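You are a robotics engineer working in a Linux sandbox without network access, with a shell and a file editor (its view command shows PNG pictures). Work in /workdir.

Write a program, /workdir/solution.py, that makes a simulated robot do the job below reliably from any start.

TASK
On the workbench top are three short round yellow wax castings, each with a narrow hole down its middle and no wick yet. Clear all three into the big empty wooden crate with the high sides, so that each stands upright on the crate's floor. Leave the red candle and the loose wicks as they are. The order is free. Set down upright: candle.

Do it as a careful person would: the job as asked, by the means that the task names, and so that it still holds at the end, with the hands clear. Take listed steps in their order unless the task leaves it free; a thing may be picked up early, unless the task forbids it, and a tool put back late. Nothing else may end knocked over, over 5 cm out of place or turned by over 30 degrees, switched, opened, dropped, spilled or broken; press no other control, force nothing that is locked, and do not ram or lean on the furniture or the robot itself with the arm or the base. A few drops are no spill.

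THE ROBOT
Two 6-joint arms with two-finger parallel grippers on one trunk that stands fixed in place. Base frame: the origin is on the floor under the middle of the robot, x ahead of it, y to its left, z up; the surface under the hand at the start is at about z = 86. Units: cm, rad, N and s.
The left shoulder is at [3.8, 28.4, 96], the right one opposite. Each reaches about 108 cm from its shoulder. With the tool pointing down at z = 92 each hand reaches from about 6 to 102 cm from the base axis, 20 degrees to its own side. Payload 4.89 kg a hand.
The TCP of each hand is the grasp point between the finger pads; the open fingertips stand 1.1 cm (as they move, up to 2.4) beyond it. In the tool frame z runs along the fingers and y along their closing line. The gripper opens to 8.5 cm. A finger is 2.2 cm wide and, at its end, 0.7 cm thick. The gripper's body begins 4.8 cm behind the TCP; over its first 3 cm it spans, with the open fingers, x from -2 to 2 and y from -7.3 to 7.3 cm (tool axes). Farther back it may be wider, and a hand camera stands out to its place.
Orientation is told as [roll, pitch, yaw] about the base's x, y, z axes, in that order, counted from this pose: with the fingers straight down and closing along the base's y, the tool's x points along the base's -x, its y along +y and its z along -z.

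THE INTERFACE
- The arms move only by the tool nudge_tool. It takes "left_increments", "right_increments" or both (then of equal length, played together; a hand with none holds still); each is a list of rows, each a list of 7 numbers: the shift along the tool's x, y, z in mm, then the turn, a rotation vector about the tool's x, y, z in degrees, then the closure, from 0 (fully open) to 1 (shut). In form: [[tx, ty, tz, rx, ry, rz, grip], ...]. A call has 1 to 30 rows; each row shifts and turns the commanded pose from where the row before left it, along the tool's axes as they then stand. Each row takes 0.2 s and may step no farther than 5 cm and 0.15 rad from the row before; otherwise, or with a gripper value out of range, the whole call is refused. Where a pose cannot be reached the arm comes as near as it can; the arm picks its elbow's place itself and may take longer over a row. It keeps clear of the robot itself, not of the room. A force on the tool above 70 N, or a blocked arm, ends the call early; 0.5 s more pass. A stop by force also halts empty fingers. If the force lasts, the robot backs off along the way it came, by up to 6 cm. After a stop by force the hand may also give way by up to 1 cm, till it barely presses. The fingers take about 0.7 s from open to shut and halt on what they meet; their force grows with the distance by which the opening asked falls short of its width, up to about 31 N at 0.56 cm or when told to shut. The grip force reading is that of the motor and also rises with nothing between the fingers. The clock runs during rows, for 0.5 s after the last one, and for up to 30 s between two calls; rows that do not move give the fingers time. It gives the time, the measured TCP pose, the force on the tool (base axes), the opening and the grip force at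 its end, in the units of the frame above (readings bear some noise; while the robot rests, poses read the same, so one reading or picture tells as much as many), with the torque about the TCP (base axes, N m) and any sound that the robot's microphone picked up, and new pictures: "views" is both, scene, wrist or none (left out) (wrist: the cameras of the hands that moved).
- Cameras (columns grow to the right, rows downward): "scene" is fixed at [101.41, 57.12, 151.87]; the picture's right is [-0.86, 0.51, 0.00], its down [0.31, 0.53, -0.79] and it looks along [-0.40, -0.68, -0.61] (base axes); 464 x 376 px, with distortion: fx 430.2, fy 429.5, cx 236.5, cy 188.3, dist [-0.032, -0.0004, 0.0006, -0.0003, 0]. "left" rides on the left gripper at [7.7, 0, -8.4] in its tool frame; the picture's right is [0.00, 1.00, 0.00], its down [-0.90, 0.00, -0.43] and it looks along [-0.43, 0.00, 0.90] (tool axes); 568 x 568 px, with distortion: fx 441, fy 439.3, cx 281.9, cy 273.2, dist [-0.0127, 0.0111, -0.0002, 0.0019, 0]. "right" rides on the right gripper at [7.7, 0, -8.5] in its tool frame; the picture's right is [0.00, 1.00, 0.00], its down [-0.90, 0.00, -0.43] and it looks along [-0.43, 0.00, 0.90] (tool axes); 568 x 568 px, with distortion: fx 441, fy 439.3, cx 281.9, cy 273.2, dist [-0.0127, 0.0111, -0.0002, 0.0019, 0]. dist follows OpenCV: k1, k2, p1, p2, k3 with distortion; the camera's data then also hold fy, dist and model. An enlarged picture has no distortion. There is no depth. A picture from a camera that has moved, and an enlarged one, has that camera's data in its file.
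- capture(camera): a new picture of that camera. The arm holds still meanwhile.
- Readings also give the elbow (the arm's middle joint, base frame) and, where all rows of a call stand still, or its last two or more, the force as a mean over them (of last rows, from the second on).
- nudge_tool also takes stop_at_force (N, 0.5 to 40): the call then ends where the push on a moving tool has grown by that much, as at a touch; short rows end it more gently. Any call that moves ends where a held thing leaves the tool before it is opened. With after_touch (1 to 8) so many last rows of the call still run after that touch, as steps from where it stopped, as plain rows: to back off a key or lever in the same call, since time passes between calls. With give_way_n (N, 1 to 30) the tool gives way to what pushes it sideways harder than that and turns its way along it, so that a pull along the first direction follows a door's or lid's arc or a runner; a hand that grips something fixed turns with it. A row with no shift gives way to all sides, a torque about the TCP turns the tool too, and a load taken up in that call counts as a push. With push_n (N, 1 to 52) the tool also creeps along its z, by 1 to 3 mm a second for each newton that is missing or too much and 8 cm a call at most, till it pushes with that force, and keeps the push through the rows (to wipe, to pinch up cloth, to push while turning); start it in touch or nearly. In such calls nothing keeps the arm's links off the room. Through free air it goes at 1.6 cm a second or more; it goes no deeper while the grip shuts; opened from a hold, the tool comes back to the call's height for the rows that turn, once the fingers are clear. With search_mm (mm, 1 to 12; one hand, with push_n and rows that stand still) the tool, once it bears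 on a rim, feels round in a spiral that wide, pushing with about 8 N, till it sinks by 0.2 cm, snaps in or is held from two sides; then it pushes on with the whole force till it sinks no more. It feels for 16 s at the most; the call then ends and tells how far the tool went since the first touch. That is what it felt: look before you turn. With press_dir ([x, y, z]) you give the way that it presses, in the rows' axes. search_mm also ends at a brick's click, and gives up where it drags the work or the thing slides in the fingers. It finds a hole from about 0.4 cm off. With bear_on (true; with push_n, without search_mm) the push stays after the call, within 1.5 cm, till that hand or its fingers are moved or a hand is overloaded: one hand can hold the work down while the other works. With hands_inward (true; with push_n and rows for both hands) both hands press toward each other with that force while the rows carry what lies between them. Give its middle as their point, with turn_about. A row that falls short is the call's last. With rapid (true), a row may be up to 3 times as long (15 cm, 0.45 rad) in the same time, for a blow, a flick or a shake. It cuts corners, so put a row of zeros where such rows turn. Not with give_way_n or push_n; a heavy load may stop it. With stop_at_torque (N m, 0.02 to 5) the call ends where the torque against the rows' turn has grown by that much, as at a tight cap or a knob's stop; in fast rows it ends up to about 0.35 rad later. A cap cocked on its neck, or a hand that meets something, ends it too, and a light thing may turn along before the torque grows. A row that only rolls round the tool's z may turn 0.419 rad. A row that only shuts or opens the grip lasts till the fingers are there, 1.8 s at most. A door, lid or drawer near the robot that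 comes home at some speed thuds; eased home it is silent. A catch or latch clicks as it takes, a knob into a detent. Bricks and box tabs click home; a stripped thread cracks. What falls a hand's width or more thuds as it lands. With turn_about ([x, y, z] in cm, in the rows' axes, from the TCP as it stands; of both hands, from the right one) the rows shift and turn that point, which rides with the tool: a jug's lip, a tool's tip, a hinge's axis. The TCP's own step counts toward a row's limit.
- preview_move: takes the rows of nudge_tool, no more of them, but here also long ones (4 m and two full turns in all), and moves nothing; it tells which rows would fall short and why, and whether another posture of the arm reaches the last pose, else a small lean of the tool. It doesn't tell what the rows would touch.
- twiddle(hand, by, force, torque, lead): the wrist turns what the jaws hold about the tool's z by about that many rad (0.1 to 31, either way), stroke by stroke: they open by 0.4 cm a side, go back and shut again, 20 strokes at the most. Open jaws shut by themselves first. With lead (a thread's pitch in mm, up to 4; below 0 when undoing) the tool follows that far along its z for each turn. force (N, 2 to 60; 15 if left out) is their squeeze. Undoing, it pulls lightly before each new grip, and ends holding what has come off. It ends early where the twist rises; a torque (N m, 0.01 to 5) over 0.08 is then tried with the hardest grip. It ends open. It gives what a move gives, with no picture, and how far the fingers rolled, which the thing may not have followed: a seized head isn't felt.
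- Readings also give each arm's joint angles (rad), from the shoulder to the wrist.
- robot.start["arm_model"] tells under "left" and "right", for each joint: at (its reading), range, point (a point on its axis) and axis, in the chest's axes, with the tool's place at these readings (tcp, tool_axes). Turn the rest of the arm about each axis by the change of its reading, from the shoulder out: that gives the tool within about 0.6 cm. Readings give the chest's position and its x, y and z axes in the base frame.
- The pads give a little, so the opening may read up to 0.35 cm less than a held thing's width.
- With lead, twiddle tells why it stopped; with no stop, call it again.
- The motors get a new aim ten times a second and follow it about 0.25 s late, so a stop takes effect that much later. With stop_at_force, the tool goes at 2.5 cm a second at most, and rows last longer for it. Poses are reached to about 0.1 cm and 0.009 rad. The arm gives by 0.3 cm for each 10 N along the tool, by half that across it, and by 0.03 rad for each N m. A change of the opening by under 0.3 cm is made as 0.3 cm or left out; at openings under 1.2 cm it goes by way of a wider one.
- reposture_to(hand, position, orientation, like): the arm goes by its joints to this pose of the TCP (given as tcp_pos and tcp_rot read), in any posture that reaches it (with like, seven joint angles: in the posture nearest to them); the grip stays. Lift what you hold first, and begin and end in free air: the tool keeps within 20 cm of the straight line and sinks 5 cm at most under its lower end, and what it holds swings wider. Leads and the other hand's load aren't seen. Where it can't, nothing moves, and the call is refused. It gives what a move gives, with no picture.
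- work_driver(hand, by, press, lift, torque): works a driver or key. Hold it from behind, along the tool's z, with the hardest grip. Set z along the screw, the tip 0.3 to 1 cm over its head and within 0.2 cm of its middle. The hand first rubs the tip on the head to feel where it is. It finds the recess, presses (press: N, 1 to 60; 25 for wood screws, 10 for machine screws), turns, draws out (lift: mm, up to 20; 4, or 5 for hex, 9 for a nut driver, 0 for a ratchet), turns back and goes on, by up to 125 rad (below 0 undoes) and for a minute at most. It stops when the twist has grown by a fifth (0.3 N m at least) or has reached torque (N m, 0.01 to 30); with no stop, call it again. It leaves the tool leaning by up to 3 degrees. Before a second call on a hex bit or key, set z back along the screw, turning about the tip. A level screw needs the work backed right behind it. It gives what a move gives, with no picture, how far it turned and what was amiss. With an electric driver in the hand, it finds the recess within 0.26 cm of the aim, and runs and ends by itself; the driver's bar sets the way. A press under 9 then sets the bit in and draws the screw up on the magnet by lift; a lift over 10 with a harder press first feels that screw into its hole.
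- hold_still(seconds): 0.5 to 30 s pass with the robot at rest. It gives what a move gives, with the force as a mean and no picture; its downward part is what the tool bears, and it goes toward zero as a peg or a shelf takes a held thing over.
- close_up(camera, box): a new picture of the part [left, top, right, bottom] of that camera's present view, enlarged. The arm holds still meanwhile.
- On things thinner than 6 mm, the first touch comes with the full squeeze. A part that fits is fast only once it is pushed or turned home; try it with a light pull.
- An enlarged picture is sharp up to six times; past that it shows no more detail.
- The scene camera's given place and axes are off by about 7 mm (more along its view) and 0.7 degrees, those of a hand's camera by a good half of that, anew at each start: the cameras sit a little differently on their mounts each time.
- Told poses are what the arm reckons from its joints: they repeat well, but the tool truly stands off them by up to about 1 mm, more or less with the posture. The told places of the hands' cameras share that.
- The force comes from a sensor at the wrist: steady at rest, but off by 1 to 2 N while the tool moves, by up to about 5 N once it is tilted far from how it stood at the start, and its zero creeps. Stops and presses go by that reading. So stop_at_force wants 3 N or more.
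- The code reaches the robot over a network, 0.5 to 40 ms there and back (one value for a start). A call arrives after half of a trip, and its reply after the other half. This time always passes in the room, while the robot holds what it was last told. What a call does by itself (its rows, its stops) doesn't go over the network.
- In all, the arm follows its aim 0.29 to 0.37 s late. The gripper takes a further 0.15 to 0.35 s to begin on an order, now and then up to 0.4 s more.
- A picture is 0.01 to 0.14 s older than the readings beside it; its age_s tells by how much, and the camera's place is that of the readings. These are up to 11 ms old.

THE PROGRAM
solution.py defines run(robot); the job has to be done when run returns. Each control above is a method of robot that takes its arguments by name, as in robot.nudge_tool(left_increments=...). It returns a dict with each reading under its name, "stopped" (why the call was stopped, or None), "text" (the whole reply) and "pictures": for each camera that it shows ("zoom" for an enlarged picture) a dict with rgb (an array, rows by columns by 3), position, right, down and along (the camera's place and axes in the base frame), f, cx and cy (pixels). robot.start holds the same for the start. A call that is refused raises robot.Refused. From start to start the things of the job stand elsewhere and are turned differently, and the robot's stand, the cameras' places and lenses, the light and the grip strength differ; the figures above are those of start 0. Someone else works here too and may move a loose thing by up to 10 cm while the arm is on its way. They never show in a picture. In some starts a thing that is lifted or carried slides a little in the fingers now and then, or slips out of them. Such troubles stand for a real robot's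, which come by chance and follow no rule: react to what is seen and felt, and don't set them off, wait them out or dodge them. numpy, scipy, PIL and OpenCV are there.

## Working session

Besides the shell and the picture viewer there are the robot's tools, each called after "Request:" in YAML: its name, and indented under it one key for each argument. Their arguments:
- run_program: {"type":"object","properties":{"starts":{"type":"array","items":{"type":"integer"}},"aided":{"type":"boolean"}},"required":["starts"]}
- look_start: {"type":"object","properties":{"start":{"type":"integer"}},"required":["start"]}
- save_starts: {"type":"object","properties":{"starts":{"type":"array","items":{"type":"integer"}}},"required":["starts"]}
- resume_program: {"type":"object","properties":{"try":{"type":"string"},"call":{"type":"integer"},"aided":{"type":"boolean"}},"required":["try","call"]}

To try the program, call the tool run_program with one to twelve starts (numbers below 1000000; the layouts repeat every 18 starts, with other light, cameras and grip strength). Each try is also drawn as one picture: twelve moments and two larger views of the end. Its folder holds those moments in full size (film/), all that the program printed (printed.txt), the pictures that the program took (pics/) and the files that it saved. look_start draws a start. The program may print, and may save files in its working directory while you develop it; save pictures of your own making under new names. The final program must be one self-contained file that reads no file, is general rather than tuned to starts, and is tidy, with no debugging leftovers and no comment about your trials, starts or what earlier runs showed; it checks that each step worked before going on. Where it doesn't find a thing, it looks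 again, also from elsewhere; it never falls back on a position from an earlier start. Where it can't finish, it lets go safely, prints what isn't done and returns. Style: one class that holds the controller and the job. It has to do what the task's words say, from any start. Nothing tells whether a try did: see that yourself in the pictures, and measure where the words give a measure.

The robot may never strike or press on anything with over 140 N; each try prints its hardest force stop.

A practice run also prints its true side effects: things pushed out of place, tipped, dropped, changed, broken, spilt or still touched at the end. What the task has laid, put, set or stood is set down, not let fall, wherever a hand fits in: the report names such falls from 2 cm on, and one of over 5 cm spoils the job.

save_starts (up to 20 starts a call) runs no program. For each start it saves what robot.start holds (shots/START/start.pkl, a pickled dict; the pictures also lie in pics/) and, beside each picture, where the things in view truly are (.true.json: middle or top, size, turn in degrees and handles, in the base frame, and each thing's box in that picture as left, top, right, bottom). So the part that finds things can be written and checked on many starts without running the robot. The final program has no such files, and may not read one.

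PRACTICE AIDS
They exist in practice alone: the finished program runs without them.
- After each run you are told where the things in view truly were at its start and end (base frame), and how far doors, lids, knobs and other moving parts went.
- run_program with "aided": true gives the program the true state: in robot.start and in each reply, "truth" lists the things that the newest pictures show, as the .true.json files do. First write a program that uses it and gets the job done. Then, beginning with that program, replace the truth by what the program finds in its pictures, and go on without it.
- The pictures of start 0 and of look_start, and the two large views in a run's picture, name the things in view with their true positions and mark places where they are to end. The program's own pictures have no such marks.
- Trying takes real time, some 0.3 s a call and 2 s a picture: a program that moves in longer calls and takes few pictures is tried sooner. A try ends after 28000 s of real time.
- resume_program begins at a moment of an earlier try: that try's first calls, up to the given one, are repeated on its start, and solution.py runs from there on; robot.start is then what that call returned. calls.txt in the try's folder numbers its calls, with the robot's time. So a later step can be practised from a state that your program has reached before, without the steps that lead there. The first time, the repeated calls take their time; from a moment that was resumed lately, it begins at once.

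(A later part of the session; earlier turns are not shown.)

Request:
run_program:
  starts: [100,101,102,103,104,105,106,107,108]

```text
start 100: the program ran to its end; ended at 112 s after 72 calls; force stops 0; side effects: none; picture: runs/016_start100/film.png
truly, at the start (base frame, cm): unwicked candle middle [90.7, 8.6, 89.0], turned -92.0 degrees; wax crate top [41.9, -17.9, 86.3], turned -91.0 degrees; unwicked candle middle [91.4, 2.4, 89.0], turned -59.0 degrees; unwicked candle middle [92.7, -4.8, 89.0], turned -157.0 degrees; wax crate middle [41.9, -17.9, 89.5], turned -91.0 degrees; wicked tealight cup middle [61.9, -12.3, 87.3], turned -90.0 degrees; kitchen scale tare button middle [59.1, -40.1, 87.9], slid to -0.0 (shut 0.0, open 0.2); nail middle [62.7, 10.8, 90.2], turned -90.0 degrees; wicked tealight cup middle [61.5, -6.5, 87.3], turned -90.0 degrees; wicked tealight cup middle [68.1, -12.3, 87.3], turned -90.0 degrees; kitchen scale middle [68.0, -35.0, 86.9], turned -93.0 degrees; nail middle [68.3, 10.8, 90.2], turned -90.0 degrees; nail middle [62.7, 5.2, 90.2], turned -90.0 degrees; wicked tealight cup middle [67.7, -6.5, 87.3], turned -90.0 degrees; first mould cavity middle [62.7, 10.8, 87.1], slid to -0.0 (shut 0.0, open 0.0); silicone candle mould middle [65.5, 8.0, 89.4], turned -90.0 degrees
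truly, at the end (base frame, cm): unwicked candle middle [40.6, -12.1, 89.0], turned -101.0 degrees; wax crate top [41.9, -17.9, 86.3], turned -91.0 degrees; unwicked candle middle [40.3, -22.5, 89.0], turned -99.0 degrees; unwicked candle middle [46.4, -18.3, 89.0], turned 62.0 degrees; wax crate middle [41.9, -17.9, 89.5], turned -91.0 degrees; kitchen scale tare button middle [59.1, -40.1, 87.9], slid to -0.0 (shut 0.0, open 0.2); kitchen scale middle [68.0, -35.0, 86.9], turned -93.0 degrees; wicked tealight cup middle [61.9, -12.3, 87.3], turned -90.0 degrees; wicked tealight cup middle [61.5, -6.5, 87.3], turned -90.0 degrees; nail middle [62.7, 5.2, 90.2], turned -90.0 degrees; wicked tealight cup middle [68.1, -12.3, 87.3], turned -90.0 degrees; wicked tealight cup middle [67.7, -6.5, 87.3], turned -90.0 degrees; candle dish middle [93.0, -37.0, 86.8], turned -90.0 degrees; long gas lighter middle [89.5, -20.0, 87.0], turned -90.0 degrees; lighter trigger middle [87.8, -20.0, 88.4], slid to -0.0 (shut 0.0, open 0.5); silicone candle mould middle [65.5, 8.0, 89.4], turned -90.0 degrees
truly, parts that move: kitchen scale tare button slides from 0 (shut) to 2 (open) mm: -0 at the start, -0 to -0 on the way, -0 at the end; first mould cavity slides from 0 (shut) to 0 (open) mm: -0 at the start, -0 to -0 on the way, -0 at the end; second mould cavity slides from 0 (shut) to 0 (open) mm: -0 at the start, -0 to -0 on the way, -0 at the end; lighter trigger slides from 0 (shut) to 5 (open) mm: -0 at the start, -0 to -0 on the way, -0 at the end; fourth mould cavity slides from 0 (shut) to 0 (open) mm: -0 at the start, -0 to -0 on the way, -0 at the end; third mould cavity slides from 0 (shut) to 0 (open) mm: -0 at the start, -0 to -0 on the way, -0 at the end; dial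 turns from 0 (shut) to 355 (open) degrees: 0 at the start, 0 to 0 on the way, 0 at the end
All three castings stand upright in the crate.

start 101: the program ran to its end; ended at 125 s after 76 calls; force stops 0; side effects: none; picture: runs/016_start101/film.png
truly, at the start (base frame, cm): unwicked candle middle [86.8, 3.0, 89.0], turned -90.0 degrees; wax crate top [39.8, -5.6, 86.3], turned 91.0 degrees; unwicked candle middle [86.4, -2.6, 89.0], turned -59.0 degrees; unwicked candle middle [87.4, -10.2, 89.0], turned 161.0 degrees; nail middle [57.7, 5.8, 90.2], turned -90.0 degrees; nail middle [63.3, 5.8, 90.2], turned -90.0 degrees; silicone candle mould middle [60.5, 3.0, 89.4], turned -90.0 degrees; first mould cavity middle [57.7, 5.8, 87.1], slid to -0.0 (shut 0.0, open 0.0); third mould cavity middle [63.3, 5.8, 87.1], slid to -0.0 (shut 0.0, open 0.0); battery cap middle [77.1, 28.2, 87.0], turned 167.0 degrees; nail middle [57.7, 0.2, 90.2], turned -90.0 degrees; nail middle [63.3, 0.2, 90.2], turned -90.0 degrees; probe thermometer middle [72.5, 32.8, 86.6], turned 167.0 degrees; enamel saucepan middle [65.6, 49.5, 90.4], turned 52.0 degrees; wicked tealight cup middle [56.9, -17.3, 87.3], turned -90.0 degrees; second mould cavity middle [57.7, 0.2, 87.1], slid to -0.0 (shut 0.0, open 0.0)
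truly, at the end (base frame, cm): unwicked candle middle [37.8, -13.4, 89.0], turned -110.0 degrees; wax crate top [39.8, -5.6, 86.3], turned 91.0 degrees; unwicked candle middle [37.6, 0.2, 89.0], turned -110.0 degrees; unwicked candle middle [44.1, -5.2, 89.0], turned 172.0 degrees; enamel saucepan middle [65.6, 49.5, 90.4], turned 52.0 degrees; wax crate middle [39.8, -5.6, 89.5], turned 91.0 degrees; nail middle [57.7, 0.2, 90.2], turned -90.0 degrees; nail middle [57.7, 5.8, 90.2], turned -90.0 degrees; nail middle [63.3, 0.2, 90.2], turned -90.0 degrees; wicked tealight cup middle [56.5, -11.5, 87.3], turned -90.0 degrees; silicone candle mould middle [60.5, 3.0, 89.4], turned -90.0 degrees; second mould cavity middle [57.7, 0.2, 87.1], slid to -0.0 (shut 0.0, open 0.0); nail middle [63.3, 5.8, 90.2], turned -90.0 degrees; wicked tealight cup middle [56.9, -17.3, 87.3], turned -90.0 degrees; first mould cavity middle [57.7, 5.8, 87.1], slid to -0.0 (shut 0.0, open 0.0); wicked tealight cup middle [62.7, -11.5, 87.3], turned -90.0 degrees
truly, parts that move: first mould cavity slides from 0 (shut) to 0 (open) mm: -0 at the start, -0 to -0 on the way, -0 at the end; third mould cavity slides from 0 (shut) to 0 (open) mm: -0 at the start, -0 to -0 on the way, -0 at the end; second mould cavity slides from 0 (shut) to 0 (open) mm: -0 at the start, -0 to -0 on the way, -0 at the end; kitchen scale tare button slides from 0 (shut) to 2 (open) mm: -0 at the start, -0 to -0 on the way, -0 at the end; fourth mould cavity slides from 0 (shut) to 0 (open) mm: -0 at the start, -0 to -0 on the way, -0 at the end; lighter trigger slides from 0 (shut) to 5 (open) mm: -0 at the start, -0 to -0 on the way, -0 at the end
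All three castings stand upright in the crate.

start 102: the program ran to its end; ended at 285 s after 173 calls; force stops 0; side effects: none; picture: runs/016_start102/film.png
truly, at the start (base frame, cm): unwicked candle middle [91.8, 13.0, 89.0], turned -90.0 degrees; wax crate top [41.8, 0.6, 86.3], turned 87.0 degrees; unwicked candle middle [91.4, 7.4, 89.0], turned -59.0 degrees; unwicked candle middle [92.8, -2.0, 89.0], turned -81.0 degrees; nail middle [62.7, 15.8, 90.2], turned -90.0 degrees; nail middle [62.7, 10.2, 90.2], turned -90.0 degrees; nail middle [68.3, 15.8, 90.2], turned -90.0 degrees; first mould cavity middle [62.7, 15.8, 87.1], slid to -0.0 (shut 0.0, open 0.0); kitchen scale tare button middle [59.1, -35.1, 87.9], slid to -0.0 (shut 0.0, open 0.2); silicone candle mould middle [65.5, 13.0, 89.4], turned -90.0 degrees; kitchen scale middle [68.0, -30.0, 86.9], turned -93.0 degrees; third mould cavity middle [68.3, 15.8, 87.1], slid to -0.0 (shut 0.0, open 0.0); wicked tealight cup middle [61.9, -7.3, 87.3], turned -90.0 degrees; wax crate middle [41.8, 0.6, 89.5], turned 87.0 degrees; wicked tealight cup middle [68.1, -7.3, 87.3], turned -90.0 degrees; wicked tealight cup middle [61.5, -1.5, 87.3], turned -90.0 degrees
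truly, at the end (base frame, cm): unwicked candle middle [39.9, 4.8, 89.0], turned -43.0 degrees; wax crate top [41.8, 0.6, 86.3], turned 87.0 degrees; unwicked candle middle [39.5, -4.7, 89.0], turned -8.0 degrees; unwicked candle middle [46.1, 0.1, 89.0], turned -74.0 degrees; wax crate middle [41.8, 0.6, 89.5], turned 87.0 degrees; kitchen scale tare button middle [59.1, -35.1, 87.9], slid to -0.0 (shut 0.0, open 0.2); kitchen scale middle [68.0, -30.0, 86.9], turned -93.0 degrees; nail middle [62.7, 10.2, 90.2], turned -90.0 degrees; wicked tealight cup middle [61.5, -1.5, 87.3], turned -90.0 degrees; nail middle [62.7, 15.8, 90.2], turned -90.0 degrees; wicked tealight cup middle [61.9, -7.3, 87.3], turned -90.0 degrees; second mould cavity middle [62.7, 10.2, 87.1], slid to -0.0 (shut 0.0, open 0.0); nail middle [68.3, 10.2, 90.2], turned -90.0 degrees; silicone candle mould middle [65.5, 13.0, 89.4], turned -90.0 degrees; wicked tealight cup middle [67.7, -1.5, 87.3], turned -90.0 degrees; first mould cavity middle [62.7, 15.8, 87.1], slid to -0.0 (shut 0.0, open 0.0)
truly, parts that move: first mould cavity slides from 0 (shut) to 0 (open) mm: -0 at the start, -0 to -0 on the way, -0 at the end; kitchen scale tare button slides from 0 (shut) to 2 (open) mm: -0 at the start, -0 to -0 on the way, -0 at the end; third mould cavity slides from 0 (shut) to 0 (open) mm: -0 at the start, -0 to -0 on the way, -0 at the end; lighter trigger slides from 0 (shut) to 5 (open) mm: -0 at the start, -0 to -0 on the way, -0 at the end; second mould cavity slides from 0 (shut) to 0 (open) mm: -0 at the start, -0 to -0 on the way, -0 at the end; fourth mould cavity slides from 0 (shut) to 0 (open) mm: -0 at the start, -0 to -0 on the way, -0 at the end; thermometer on-off key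 slides from 0 (shut) to 1 (open) mm: -0 at the start, -0 to -0 on the way, -0 at the end; thermometer unit key slides from 0 (shut) to 1 (open) mm: -0 at the start, -0 to -0 on the way, -0 at the end
Looking again: the casting slipped out of the fingers.
Looking again: the arm fell short.
Looking again: the arm fell short.
Looking again: the casting slipped out of the fingers.
All three castings stand upright in the crate.

start 103: the program ran to its end; ended at 136 s after 82 calls; force stops 0; side effects: none; picture: runs/016_start103/film.png
truly, at the start (base frame, cm): unwicked candle middle [91.8, 18.0, 89.0], turned -90.0 degrees; wax crate top [44.0, 5.0, 86.3], turned -90.0 degrees; unwicked candle middle [91.4, 12.4, 89.0], turned -59.0 degrees; unwicked candle middle [90.6, 3.8, 89.0], turned -33.0 degrees; nail middle [62.7, 20.8, 90.2], turned -90.0 degrees; nail middle [68.3, 20.8, 90.2], turned -90.0 degrees; silicone candle mould middle [65.5, 18.0, 89.4], turned -90.0 degrees; nail middle [62.7, 15.2, 90.2], turned -90.0 degrees; nail middle [68.3, 15.2, 90.2], turned -90.0 degrees; first mould cavity middle [62.7, 20.8, 87.1], slid to -0.0 (shut 0.0, open 0.0); third mould cavity middle [68.3, 20.8, 87.1], slid to -0.0 (shut 0.0, open 0.0); second mould cavity middle [62.7, 15.2, 87.1], slid to -0.0 (shut 0.0, open 0.0); fourth mould cavity middle [68.3, 15.2, 87.1], slid to -0.0 (shut 0.0, open 0.0); wax crate middle [44.0, 5.0, 89.5], turned -90.0 degrees; battery cap middle [82.1, 43.2, 87.0], turned 167.0 degrees; red candle middle [90.0, 30.0, 89.2], turned -90.0 degrees
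truly, at the end (base frame, cm): unwicked candle middle [42.2, 7.0, 89.0], turned -133.0 degrees; wax crate top [44.0, 5.0, 86.3], turned -90.0 degrees; unwicked candle middle [46.1, 13.1, 89.0], turned -96.0 degrees; unwicked candle middle [42.1, -3.0, 89.0], turned -48.0 degrees; wax crate middle [44.0, 5.0, 89.5], turned -90.0 degrees; kitchen scale tare button middle [59.1, -30.0, 87.9], slid to -0.0 (shut 0.0, open 0.2); nail middle [62.7, 15.2, 90.2], turned -90.0 degrees; kitchen scale middle [68.0, -25.0, 86.9], turned -93.0 degrees; wicked tealight cup middle [61.5, 3.5, 87.3], turned -90.0 degrees; second mould cavity middle [62.7, 15.2, 87.1], slid to -0.0 (shut 0.0, open 0.0); silicone candle mould middle [65.5, 18.0, 89.4], turned -90.0 degrees; nail middle [68.3, 15.2, 90.2], turned -90.0 degrees; wicked tealight cup middle [61.9, -2.3, 87.3], turned -90.0 degrees; nail middle [68.3, 20.8, 90.2], turned -90.0 degrees; wicked tealight cup middle [67.7, 3.5, 87.3], turned -90.0 degrees; wicked tealight cup middle [68.1, -2.3, 87.3], turned -90.0 degrees
truly, parts that move: first mould cavity slides from 0 (shut) to 0 (open) mm: -0 at the start, -0 to -0 on the way, -0 at the end; third mould cavity slides from 0 (shut) to 0 (open) mm: -0 at the start, -0 to -0 on the way, -0 at the end; second mould cavity slides from 0 (shut) to 0 (open) mm: -0 at the start, -0 to -0 on the way, -0 at the end; fourth mould cavity slides from 0 (shut) to 0 (open) mm: -0 at the start, -0 to -0 on the way, -0 at the end; kitchen scale tare button slides from 0 (shut) to 2 (open) mm: -0 at the start, -0 to -0 on the way, -0 at the end; lighter trigger slides from 0 (shut) to 5 (open) mm: -0 at the start, -0 to -0 on the way, -0 at the end; thermometer on-off key slides from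 0 (shut) to 1 (open) mm: -0 at the start, -0 to -0 on the way, -0 at the end; dial turns from 0 (shut) to 355 (open) degrees: 0 at the start, 0 to 0 on the way, 0 at the end
All three castings stand upright in the crate.

start 104: the program ran to its end; ended at 110 s after 71 calls; force stops 0; side effects: none; picture: runs/016_start104/film.png
truly, at the start (base frame, cm): unwicked candle middle [86.8, 3.0, 89.0], turned -90.0 degrees; wax crate top [36.2, -4.8, 86.3], turned 79.0 degrees; unwicked candle middle [86.4, -2.6, 89.0], turned -59.0 degrees; unwicked candle middle [86.0, -8.2, 89.0], turned -28.0 degrees; kitchen scale middle [63.0, -40.0, 86.9], turned -93.0 degrees; nail middle [57.7, 5.8, 90.2], turned -90.0 degrees; wicked tealight cup middle [56.9, -17.3, 87.3], turned -90.0 degrees; wicked tealight cup middle [63.1, -17.3, 87.3], turned -90.0 degrees; kitchen scale tare button middle [54.1, -45.1, 87.9], slid to -0.0 (shut 0.0, open 0.2); nail middle [63.3, 5.8, 90.2], turned -90.0 degrees; nail middle [57.7, 0.2, 90.2], turned -90.0 degrees; wicked tealight cup middle [62.7, -11.5, 87.3], turned -90.0 degrees; first mould cavity middle [57.7, 5.8, 87.1], slid to -0.0 (shut 0.0, open 0.0); silicone candle mould middle [60.5, 3.0, 89.4], turned -90.0 degrees; wicked tealight cup middle [56.5, -11.5, 87.3], turned -90.0 degrees; nail middle [63.3, 0.2, 90.2], turned -90.0 degrees
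truly, at the end (base frame, cm): unwicked candle middle [39.9, 2.9, 89.0], turned -111.0 degrees; wax crate top [36.2, -4.8, 86.3], turned 79.0 degrees; unwicked candle middle [34.4, -2.7, 89.0], turned -109.0 degrees; unwicked candle middle [32.7, -12.1, 89.0], turned -78.0 degrees; wax crate middle [36.2, -4.8, 89.5], turned 79.0 degrees; kitchen scale middle [63.0, -40.0, 86.9], turned -93.0 degrees; kitchen scale tare button middle [54.1, -45.1, 87.9], slid to -0.0 (shut 0.0, open 0.2); nail middle [57.7, 0.2, 90.2], turned -90.0 degrees; candle dish middle [88.0, -42.0, 86.8], turned -90.0 degrees; lighter trigger middle [82.8, -25.0, 88.4], slid to -0.0 (shut 0.0, open 0.5); second mould cavity middle [57.7, 0.2, 87.1], slid to -0.0 (shut 0.0, open 0.0); long gas lighter middle [84.5, -25.0, 87.0], turned -90.0 degrees; silicone candle mould middle [60.5, 3.0, 89.4], turned -90.0 degrees; nail middle [63.3, 0.2, 90.2], turned -90.0 degrees; nail middle [63.3, 5.8, 90.2], turned -90.0 degrees; wicked tealight cup middle [56.5, -11.5, 87.3], turned -90.0 degrees
truly, parts that move: kitchen scale tare button slides from 0 (shut) to 2 (open) mm: -0 at the start, -0 to -0 on the way, -0 at the end; first mould cavity slides from 0 (shut) to 0 (open) mm: -0 at the start, -0 to -0 on the way, -0 at the end; lighter trigger slides from 0 (shut) to 5 (open) mm: -0 at the start, -0 to -0 on the way, -0 at the end; second mould cavity slides from 0 (shut) to 0 (open) mm: -0 at the start, -0 to -0 on the way, -0 at the end; fourth mould cavity slides from 0 (shut) to 0 (open) mm: -0 at the start, -0 to -0 on the way, -0 at the end; third mould cavity slides from 0 (shut) to 0 (open) mm: -0 at the start, -0 to -0 on the way, -0 at the end; dial turns from 0 (shut) to 355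 (open) degrees: 0 at the start, 0 to 0 on the way, 0 at the end
All three castings stand upright in the crate.

start 105: the program ran to its end; ended at 124 s after 78 calls; force stops 0; side effects: none; picture: runs/016_start105/film.png
truly, at the start (base frame, cm): unwicked candle middle [91.8, 13.0, 89.0], turned -90.0 degrees; wax crate top [43.9, 16.5, 86.3], turned -97.0 degrees; unwicked candle middle [91.4, 7.4, 89.0], turned -59.0 degrees; unwicked candle middle [91.0, 1.8, 89.0], turned -28.0 degrees; enamel saucepan middle [70.6, 59.5, 90.4], turned 52.0 degrees; kitchen scale tare button middle [59.1, -35.1, 87.9], slid to -0.0 (shut 0.0, open 0.2); wicked tealight cup middle [61.9, -7.3, 87.3], turned -90.0 degrees; kitchen scale middle [68.0, -30.0, 86.9], turned -93.0 degrees; battery cap middle [82.1, 38.2, 87.0], turned 167.0 degrees; wicked tealight cup middle [68.1, -7.3, 87.3], turned -90.0 degrees; wicked tealight cup middle [61.5, -1.5, 87.3], turned -90.0 degrees; probe thermometer middle [77.5, 42.8, 86.6], turned 167.0 degrees; silicone candle mould middle [65.5, 13.0, 89.4], turned -90.0 degrees; wicked tealight cup middle [67.7, -1.5, 87.3], turned -90.0 degrees; wax crate middle [43.9, 16.5, 89.5], turned -97.0 degrees; red candle middle [90.0, 25.0, 89.2], turned -90.0 degrees
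truly, at the end (base frame, cm): unwicked candle middle [40.7, 8.1, 89.0], turned -132.0 degrees; wax crate top [43.9, 16.5, 86.3], turned -97.0 degrees; unwicked candle middle [47.9, 13.3, 89.0], turned -72.0 degrees; unwicked candle middle [42.7, 22.3, 89.0], turned -66.0 degrees; wax crate middle [43.9, 16.5, 89.5], turned -97.0 degrees; nail middle [62.7, 15.8, 90.2], turned -90.0 degrees; kitchen scale tare button middle [59.1, -35.1, 87.9], slid to -0.0 (shut 0.0, open 0.2); nail middle [62.7, 10.2, 90.2], turned -90.0 degrees; kitchen scale middle [68.0, -30.0, 86.9], turned -93.0 degrees; silicone candle mould middle [65.5, 13.0, 89.4], turned -90.0 degrees; nail middle [68.3, 15.8, 90.2], turned -90.0 degrees; nail middle [68.3, 10.2, 90.2], turned -90.0 degrees; first mould cavity middle [62.7, 15.8, 87.1], slid to -0.0 (shut 0.0, open 0.0); second mould cavity middle [62.7, 10.2, 87.1], slid to -0.0 (shut 0.0, open 0.0); third mould cavity middle [68.3, 15.8, 87.1], slid to -0.0 (shut 0.0, open 0.0); fourth mould cavity middle [68.3, 10.2, 87.1], slid to -0.0 (shut 0.0, open 0.0)
truly, parts that move: kitchen scale tare button slides from 0 (shut) to 2 (open) mm: -0 at the start, -0 to -0 on the way, -0 at the end; first mould cavity slides from 0 (shut) to 0 (open) mm: -0 at the start, -0 to -0 on the way, -0 at the end; second mould cavity slides from 0 (shut) to 0 (open) mm: -0 at the start, -0 to -0 on the way, -0 at the end; third mould cavity slides from 0 (shut) to 0 (open) mm: -0 at the start, -0 to -0 on the way, -0 at the end; fourth mould cavity slides from 0 (shut) to 0 (open) mm: -0 at the start, -0 to -0 on the way, -0 at the end; lighter trigger slides from 0 (shut) to 5 (open) mm: -0 at the start, -0 to -0 on the way, -0 at the end; dial turns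 from 0 (shut) to 355 (open) degrees: 0 at the start, 0 to 0 on the way, 0 at the end; thermometer on-off key slides from 0 (shut) to 1 (open) mm: -0 at the start, -0 to -0 on the way, -0 at the end
All three castings stand upright in the crate.

start 106: the program ran to its end; ended at 207 s after 135 calls; force stops 0; side effects: none; picture: runs/016_start106/film.png
truly, at the start (base frame, cm): unwicked candle middle [86.8, -2.0, 89.0], turned -90.0 degrees; wax crate top [34.9, -17.0, 86.3], turned 94.0 degrees; unwicked candle middle [86.4, -7.6, 89.0], turned -59.0 degrees; unwicked candle middle [87.3, -15.7, 89.0], turned -94.0 degrees; wicked tealight cup middle [56.9, -22.3, 87.3], turned -90.0 degrees; wicked tealight cup middle [56.5, -16.5, 87.3], turned -90.0 degrees; wax crate middle [34.9, -17.0, 89.5], turned 94.0 degrees; nail middle [57.7, 0.8, 90.2], turned -90.0 degrees; wicked tealight cup middle [63.1, -22.3, 87.3], turned -90.0 degrees; wicked tealight cup middle [62.7, -16.5, 87.3], turned -90.0 degrees; nail middle [57.7, -4.8, 90.2], turned -90.0 degrees; nail middle [63.3, 0.8, 90.2], turned -90.0 degrees; first mould cavity middle [57.7, 0.8, 87.1], slid to -0.0 (shut 0.0, open 0.0); kitchen scale tare button middle [54.1, -50.1, 87.9], slid to -0.0 (shut 0.0, open 0.2); silicone candle mould middle [60.5, -2.0, 89.4], turned -90.0 degrees; kitchen scale middle [63.0, -45.0, 86.9], turned -93.0 degrees
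truly, at the end (base frame, cm): unwicked candle middle [32.3, -8.5, 89.0], turned -55.0 degrees; wax crate top [34.9, -17.0, 86.3], turned 94.0 degrees; unwicked candle middle [33.6, -23.5, 89.0], turned 35.0 degrees; unwicked candle middle [37.2, -14.9, 89.0], turned -46.0 degrees; enamel saucepan middle [65.6, 44.5, 90.4], turned 52.0 degrees; wax crate middle [34.9, -17.0, 89.5], turned 94.0 degrees; nail middle [57.7, -4.8, 90.2], turned -90.0 degrees; wicked tealight cup middle [56.5, -16.5, 87.3], turned -90.0 degrees; probe thermometer middle [72.5, 27.8, 86.6], turned 167.0 degrees; wicked tealight cup middle [56.9, -22.3, 87.3], turned -90.0 degrees; nail middle [57.7, 0.8, 90.2], turned -90.0 degrees; battery cap middle [77.1, 23.2, 87.0], turned 167.0 degrees; second mould cavity middle [57.7, -4.8, 87.1], slid to -0.0 (shut 0.0, open 0.0); nail middle [63.3, -4.8, 90.2], turned -90.0 degrees; silicone candle mould middle [60.5, -2.0, 89.4], turned -90.0 degrees; wicked tealight cup middle [62.7, -16.5, 87.3], turned -90.0 degrees
truly, parts that move: first mould cavity slides from 0 (shut) to 0 (open) mm: -0 at the start, -0 to -0 on the way, -0 at the end; kitchen scale tare button slides from 0 (shut) to 2 (open) mm: -0 at the start, -0 to -0 on the way, -0 at the end; second mould cavity slides from 0 (shut) to 0 (open) mm: -0 at the start, -0 to -0 on the way, -0 at the end; third mould cavity slides from 0 (shut) to 0 (open) mm: -0 at the start, -0 to -0 on the way, -0 at the end; fourth mould cavity slides from 0 (shut) to 0 (open) mm: -0 at the start, -0 to -0 on the way, -0 at the end; lighter trigger slides from 0 (shut) to 5 (open) mm: -0 at the start, -0 to -0 on the way, -0 at the end
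Looking again: the casting slipped out of the fingers.
Looking again: the arm fell short.
All three castings stand upright in the crate.

start 107: the program ran to its end; ended at 231 s after 147 calls; force stops 0; side effects: none; picture: runs/016_start107/film.png
truly, at the start (base frame, cm): unwicked candle middle [86.8, 18.0, 89.0], turned -90.0 degrees; wax crate top [35.9, 14.5, 86.3], turned -84.0 degrees; unwicked candle middle [86.4, 12.4, 89.0], turned -59.0 degrees; unwicked candle middle [86.0, 6.8, 89.0], turned -28.0 degrees; nail middle [57.7, 20.8, 90.2], turned -90.0 degrees; nail middle [57.7, 15.2, 90.2], turned -90.0 degrees; nail middle [63.3, 20.8, 90.2], turned -90.0 degrees; silicone candle mould middle [60.5, 18.0, 89.4], turned -90.0 degrees; first mould cavity middle [57.7, 20.8, 87.1], slid to -0.0 (shut 0.0, open 0.0); nail middle [63.3, 15.2, 90.2], turned -90.0 degrees; wicked tealight cup middle [56.9, -2.3, 87.3], turned -90.0 degrees; second mould cavity middle [57.7, 15.2, 87.1], slid to -0.0 (shut 0.0, open 0.0); third mould cavity middle [63.3, 20.8, 87.1], slid to -0.0 (shut 0.0, open 0.0); wax crate middle [35.9, 14.5, 89.5], turned -84.0 degrees; wicked tealight cup middle [56.5, 3.5, 87.3], turned -90.0 degrees; kitchen scale tare button middle [54.1, -30.0, 87.9], slid to -0.0 (shut 0.0, open 0.2)
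truly, at the end (base frame, cm): unwicked candle middle [39.0, 6.7, 89.0], turned -57.0 degrees; wax crate top [35.9, 14.5, 86.3], turned -84.0 degrees; unwicked candle middle [33.1, 22.3, 89.0], turned 11.0 degrees; unwicked candle middle [34.1, 13.3, 89.0], turned 13.0 degrees; wax crate middle [35.9, 14.5, 89.5], turned -84.0 degrees; kitchen scale tare button middle [54.1, -30.0, 87.9], slid to -0.0 (shut 0.0, open 0.2); nail middle [57.7, 15.2, 90.2], turned -90.0 degrees; kitchen scale middle [63.0, -25.0, 86.9], turned -93.0 degrees; nail middle [57.7, 20.8, 90.2], turned -90.0 degrees; wicked tealight cup middle [56.5, 3.5, 87.3], turned -90.0 degrees; second mould cavity middle [57.7, 15.2, 87.1], slid to -0.0 (shut 0.0, open 0.0); silicone candle mould middle [60.5, 18.0, 89.4], turned -90.0 degrees; first mould cavity middle [57.7, 20.8, 87.1], slid to -0.0 (shut 0.0, open 0.0); wicked tealight cup middle [56.9, -2.3, 87.3], turned -90.0 degrees; nail middle [63.3, 20.8, 90.2], turned -90.0 degrees; candle dish middle [88.0, -27.0, 86.8], turned -90.0 degrees
truly, parts that move: first mould cavity slides from 0 (shut) to 0 (open) mm: -0 at the start, -0 to -0 on the way, -0 at the end; second mould cavity slides from 0 (shut) to 0 (open) mm: -0 at the start, -0 to -0 on the way, -0 at the end; third mould cavity slides from 0 (shut) to 0 (open) mm: -0 at the start, -0 to -0 on the way, -0 at the end; kitchen scale tare button slides from 0 (shut) to 2 (open) mm: -0 at the start, -0 to -0 on the way, -0 at the end; lighter trigger slides from 0 (shut) to 5 (open) mm: -0 at the start, -0 to -0 on the way, -0 at the end; fourth mould cavity slides from 0 (shut) to 0 (open) mm: -0 at the start, -0 to -0 on the way, -0 at the end; thermometer on-off key slides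 from 0 (shut) to 1 (open) mm: -0 at the start, -0 to -0 on the way, -0 at the end; thermometer unit key slides from 0 (shut) to 1 (open) mm: -0 at the start, -0 to -0 on the way, -0 at the end
Looking again: the casting slipped out of the fingers.
Looking again: the casting slipped out of the fingers.
All three castings stand upright in the crate.

start 108: the program ran to its end; ended at 139 s after 89 calls; force stops 0; side effects: none; picture: runs/016_start108/film.png
truly, at the start (base frame, cm): unwicked candle middle [96.8, 8.0, 89.0], turned -90.0 degrees; wax crate top [44.3, 4.1, 86.3], turned 90.0 degrees; unwicked candle middle [96.4, 2.4, 89.0], turned -59.0 degrees; unwicked candle middle [95.4, -4.9, 89.0], turned -18.0 degrees; wicked tealight cup middle [66.9, -12.3, 87.3], turned -90.0 degrees; nail middle [67.7, 10.8, 90.2], turned -90.0 degrees; wicked tealight cup middle [66.5, -6.5, 87.3], turned -90.0 degrees; wax crate middle [44.3, 4.1, 89.5], turned 90.0 degrees; nail middle [67.7, 5.2, 90.2], turned -90.0 degrees; wicked tealight cup middle [73.1, -12.3, 87.3], turned -90.0 degrees; nail middle [73.3, 10.8, 90.2], turned -90.0 degrees; wicked tealight cup middle [72.7, -6.5, 87.3], turned -90.0 degrees; silicone candle mould middle [70.5, 8.0, 89.4], turned -90.0 degrees; nail middle [73.3, 5.2, 90.2], turned -90.0 degrees; kitchen scale tare button middle [64.1, -40.0, 87.9], slid to -0.0 (shut 0.0, open 0.2); kitchen scale middle [73.0, -35.0, 86.9], turned -93.0 degrees
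truly, at the end (base frame, cm): unwicked candle middle [42.1, -3.7, 89.0], turned -140.0 degrees; wax crate top [44.3, 4.1, 86.3], turned 90.0 degrees; unwicked candle middle [46.4, 12.2, 89.0], turned -99.0 degrees; unwicked candle middle [42.6, 6.2, 89.0], turned -48.0 degrees; kitchen scale tare button middle [64.1, -40.0, 87.9], slid to -0.0 (shut 0.0, open 0.2); wax crate middle [44.3, 4.1, 89.5], turned 90.0 degrees; kitchen scale middle [73.0, -35.0, 86.9], turned -93.0 degrees; nail middle [67.7, 10.8, 90.2], turned -90.0 degrees; nail middle [67.7, 5.2, 90.2], turned -90.0 degrees; first mould cavity middle [67.7, 10.8, 87.1], slid to -0.0 (shut 0.0, open 0.0); silicone candle mould middle [70.5, 8.0, 89.4], turned -90.0 degrees; second mould cavity middle [67.7, 5.2, 87.1], slid to -0.0 (shut 0.0, open 0.0); nail middle [73.3, 10.8, 90.2], turned -90.0 degrees; wicked tealight cup middle [66.5, -6.5, 87.3], turned -90.0 degrees; candle dish middle [98.0, -37.0, 86.8], turned -90.0 degrees; wicked tealight cup middle [66.9, -12.3, 87.3], turned -90.0 degrees
truly, parts that move: kitchen scale tare button slides from 0 (shut) to 2 (open) mm: -0 at the start, -0 to -0 on the way, -0 at the end; second mould cavity slides from 0 (shut) to 0 (open) mm: -0 at the start, -0 to -0 on the way, -0 at the end; first mould cavity slides from 0 (shut) to 0 (open) mm: -0 at the start, -0 to -0 on the way, -0 at the end; fourth mould cavity slides from 0 (shut) to 0 (open) mm: -0 at the start, -0 to -0 on the way, -0 at the end; third mould cavity slides from 0 (shut) to 0 (open) mm: -0 at the start, -0 to -0 on the way, -0 at the end; lighter trigger slides from 0 (shut) to 5 (open) mm: -0 at the start, -0 to -0 on the way, -0 at the end
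Looking again: the fingers met something on the way down.
All three castings stand upright in the crate.
```

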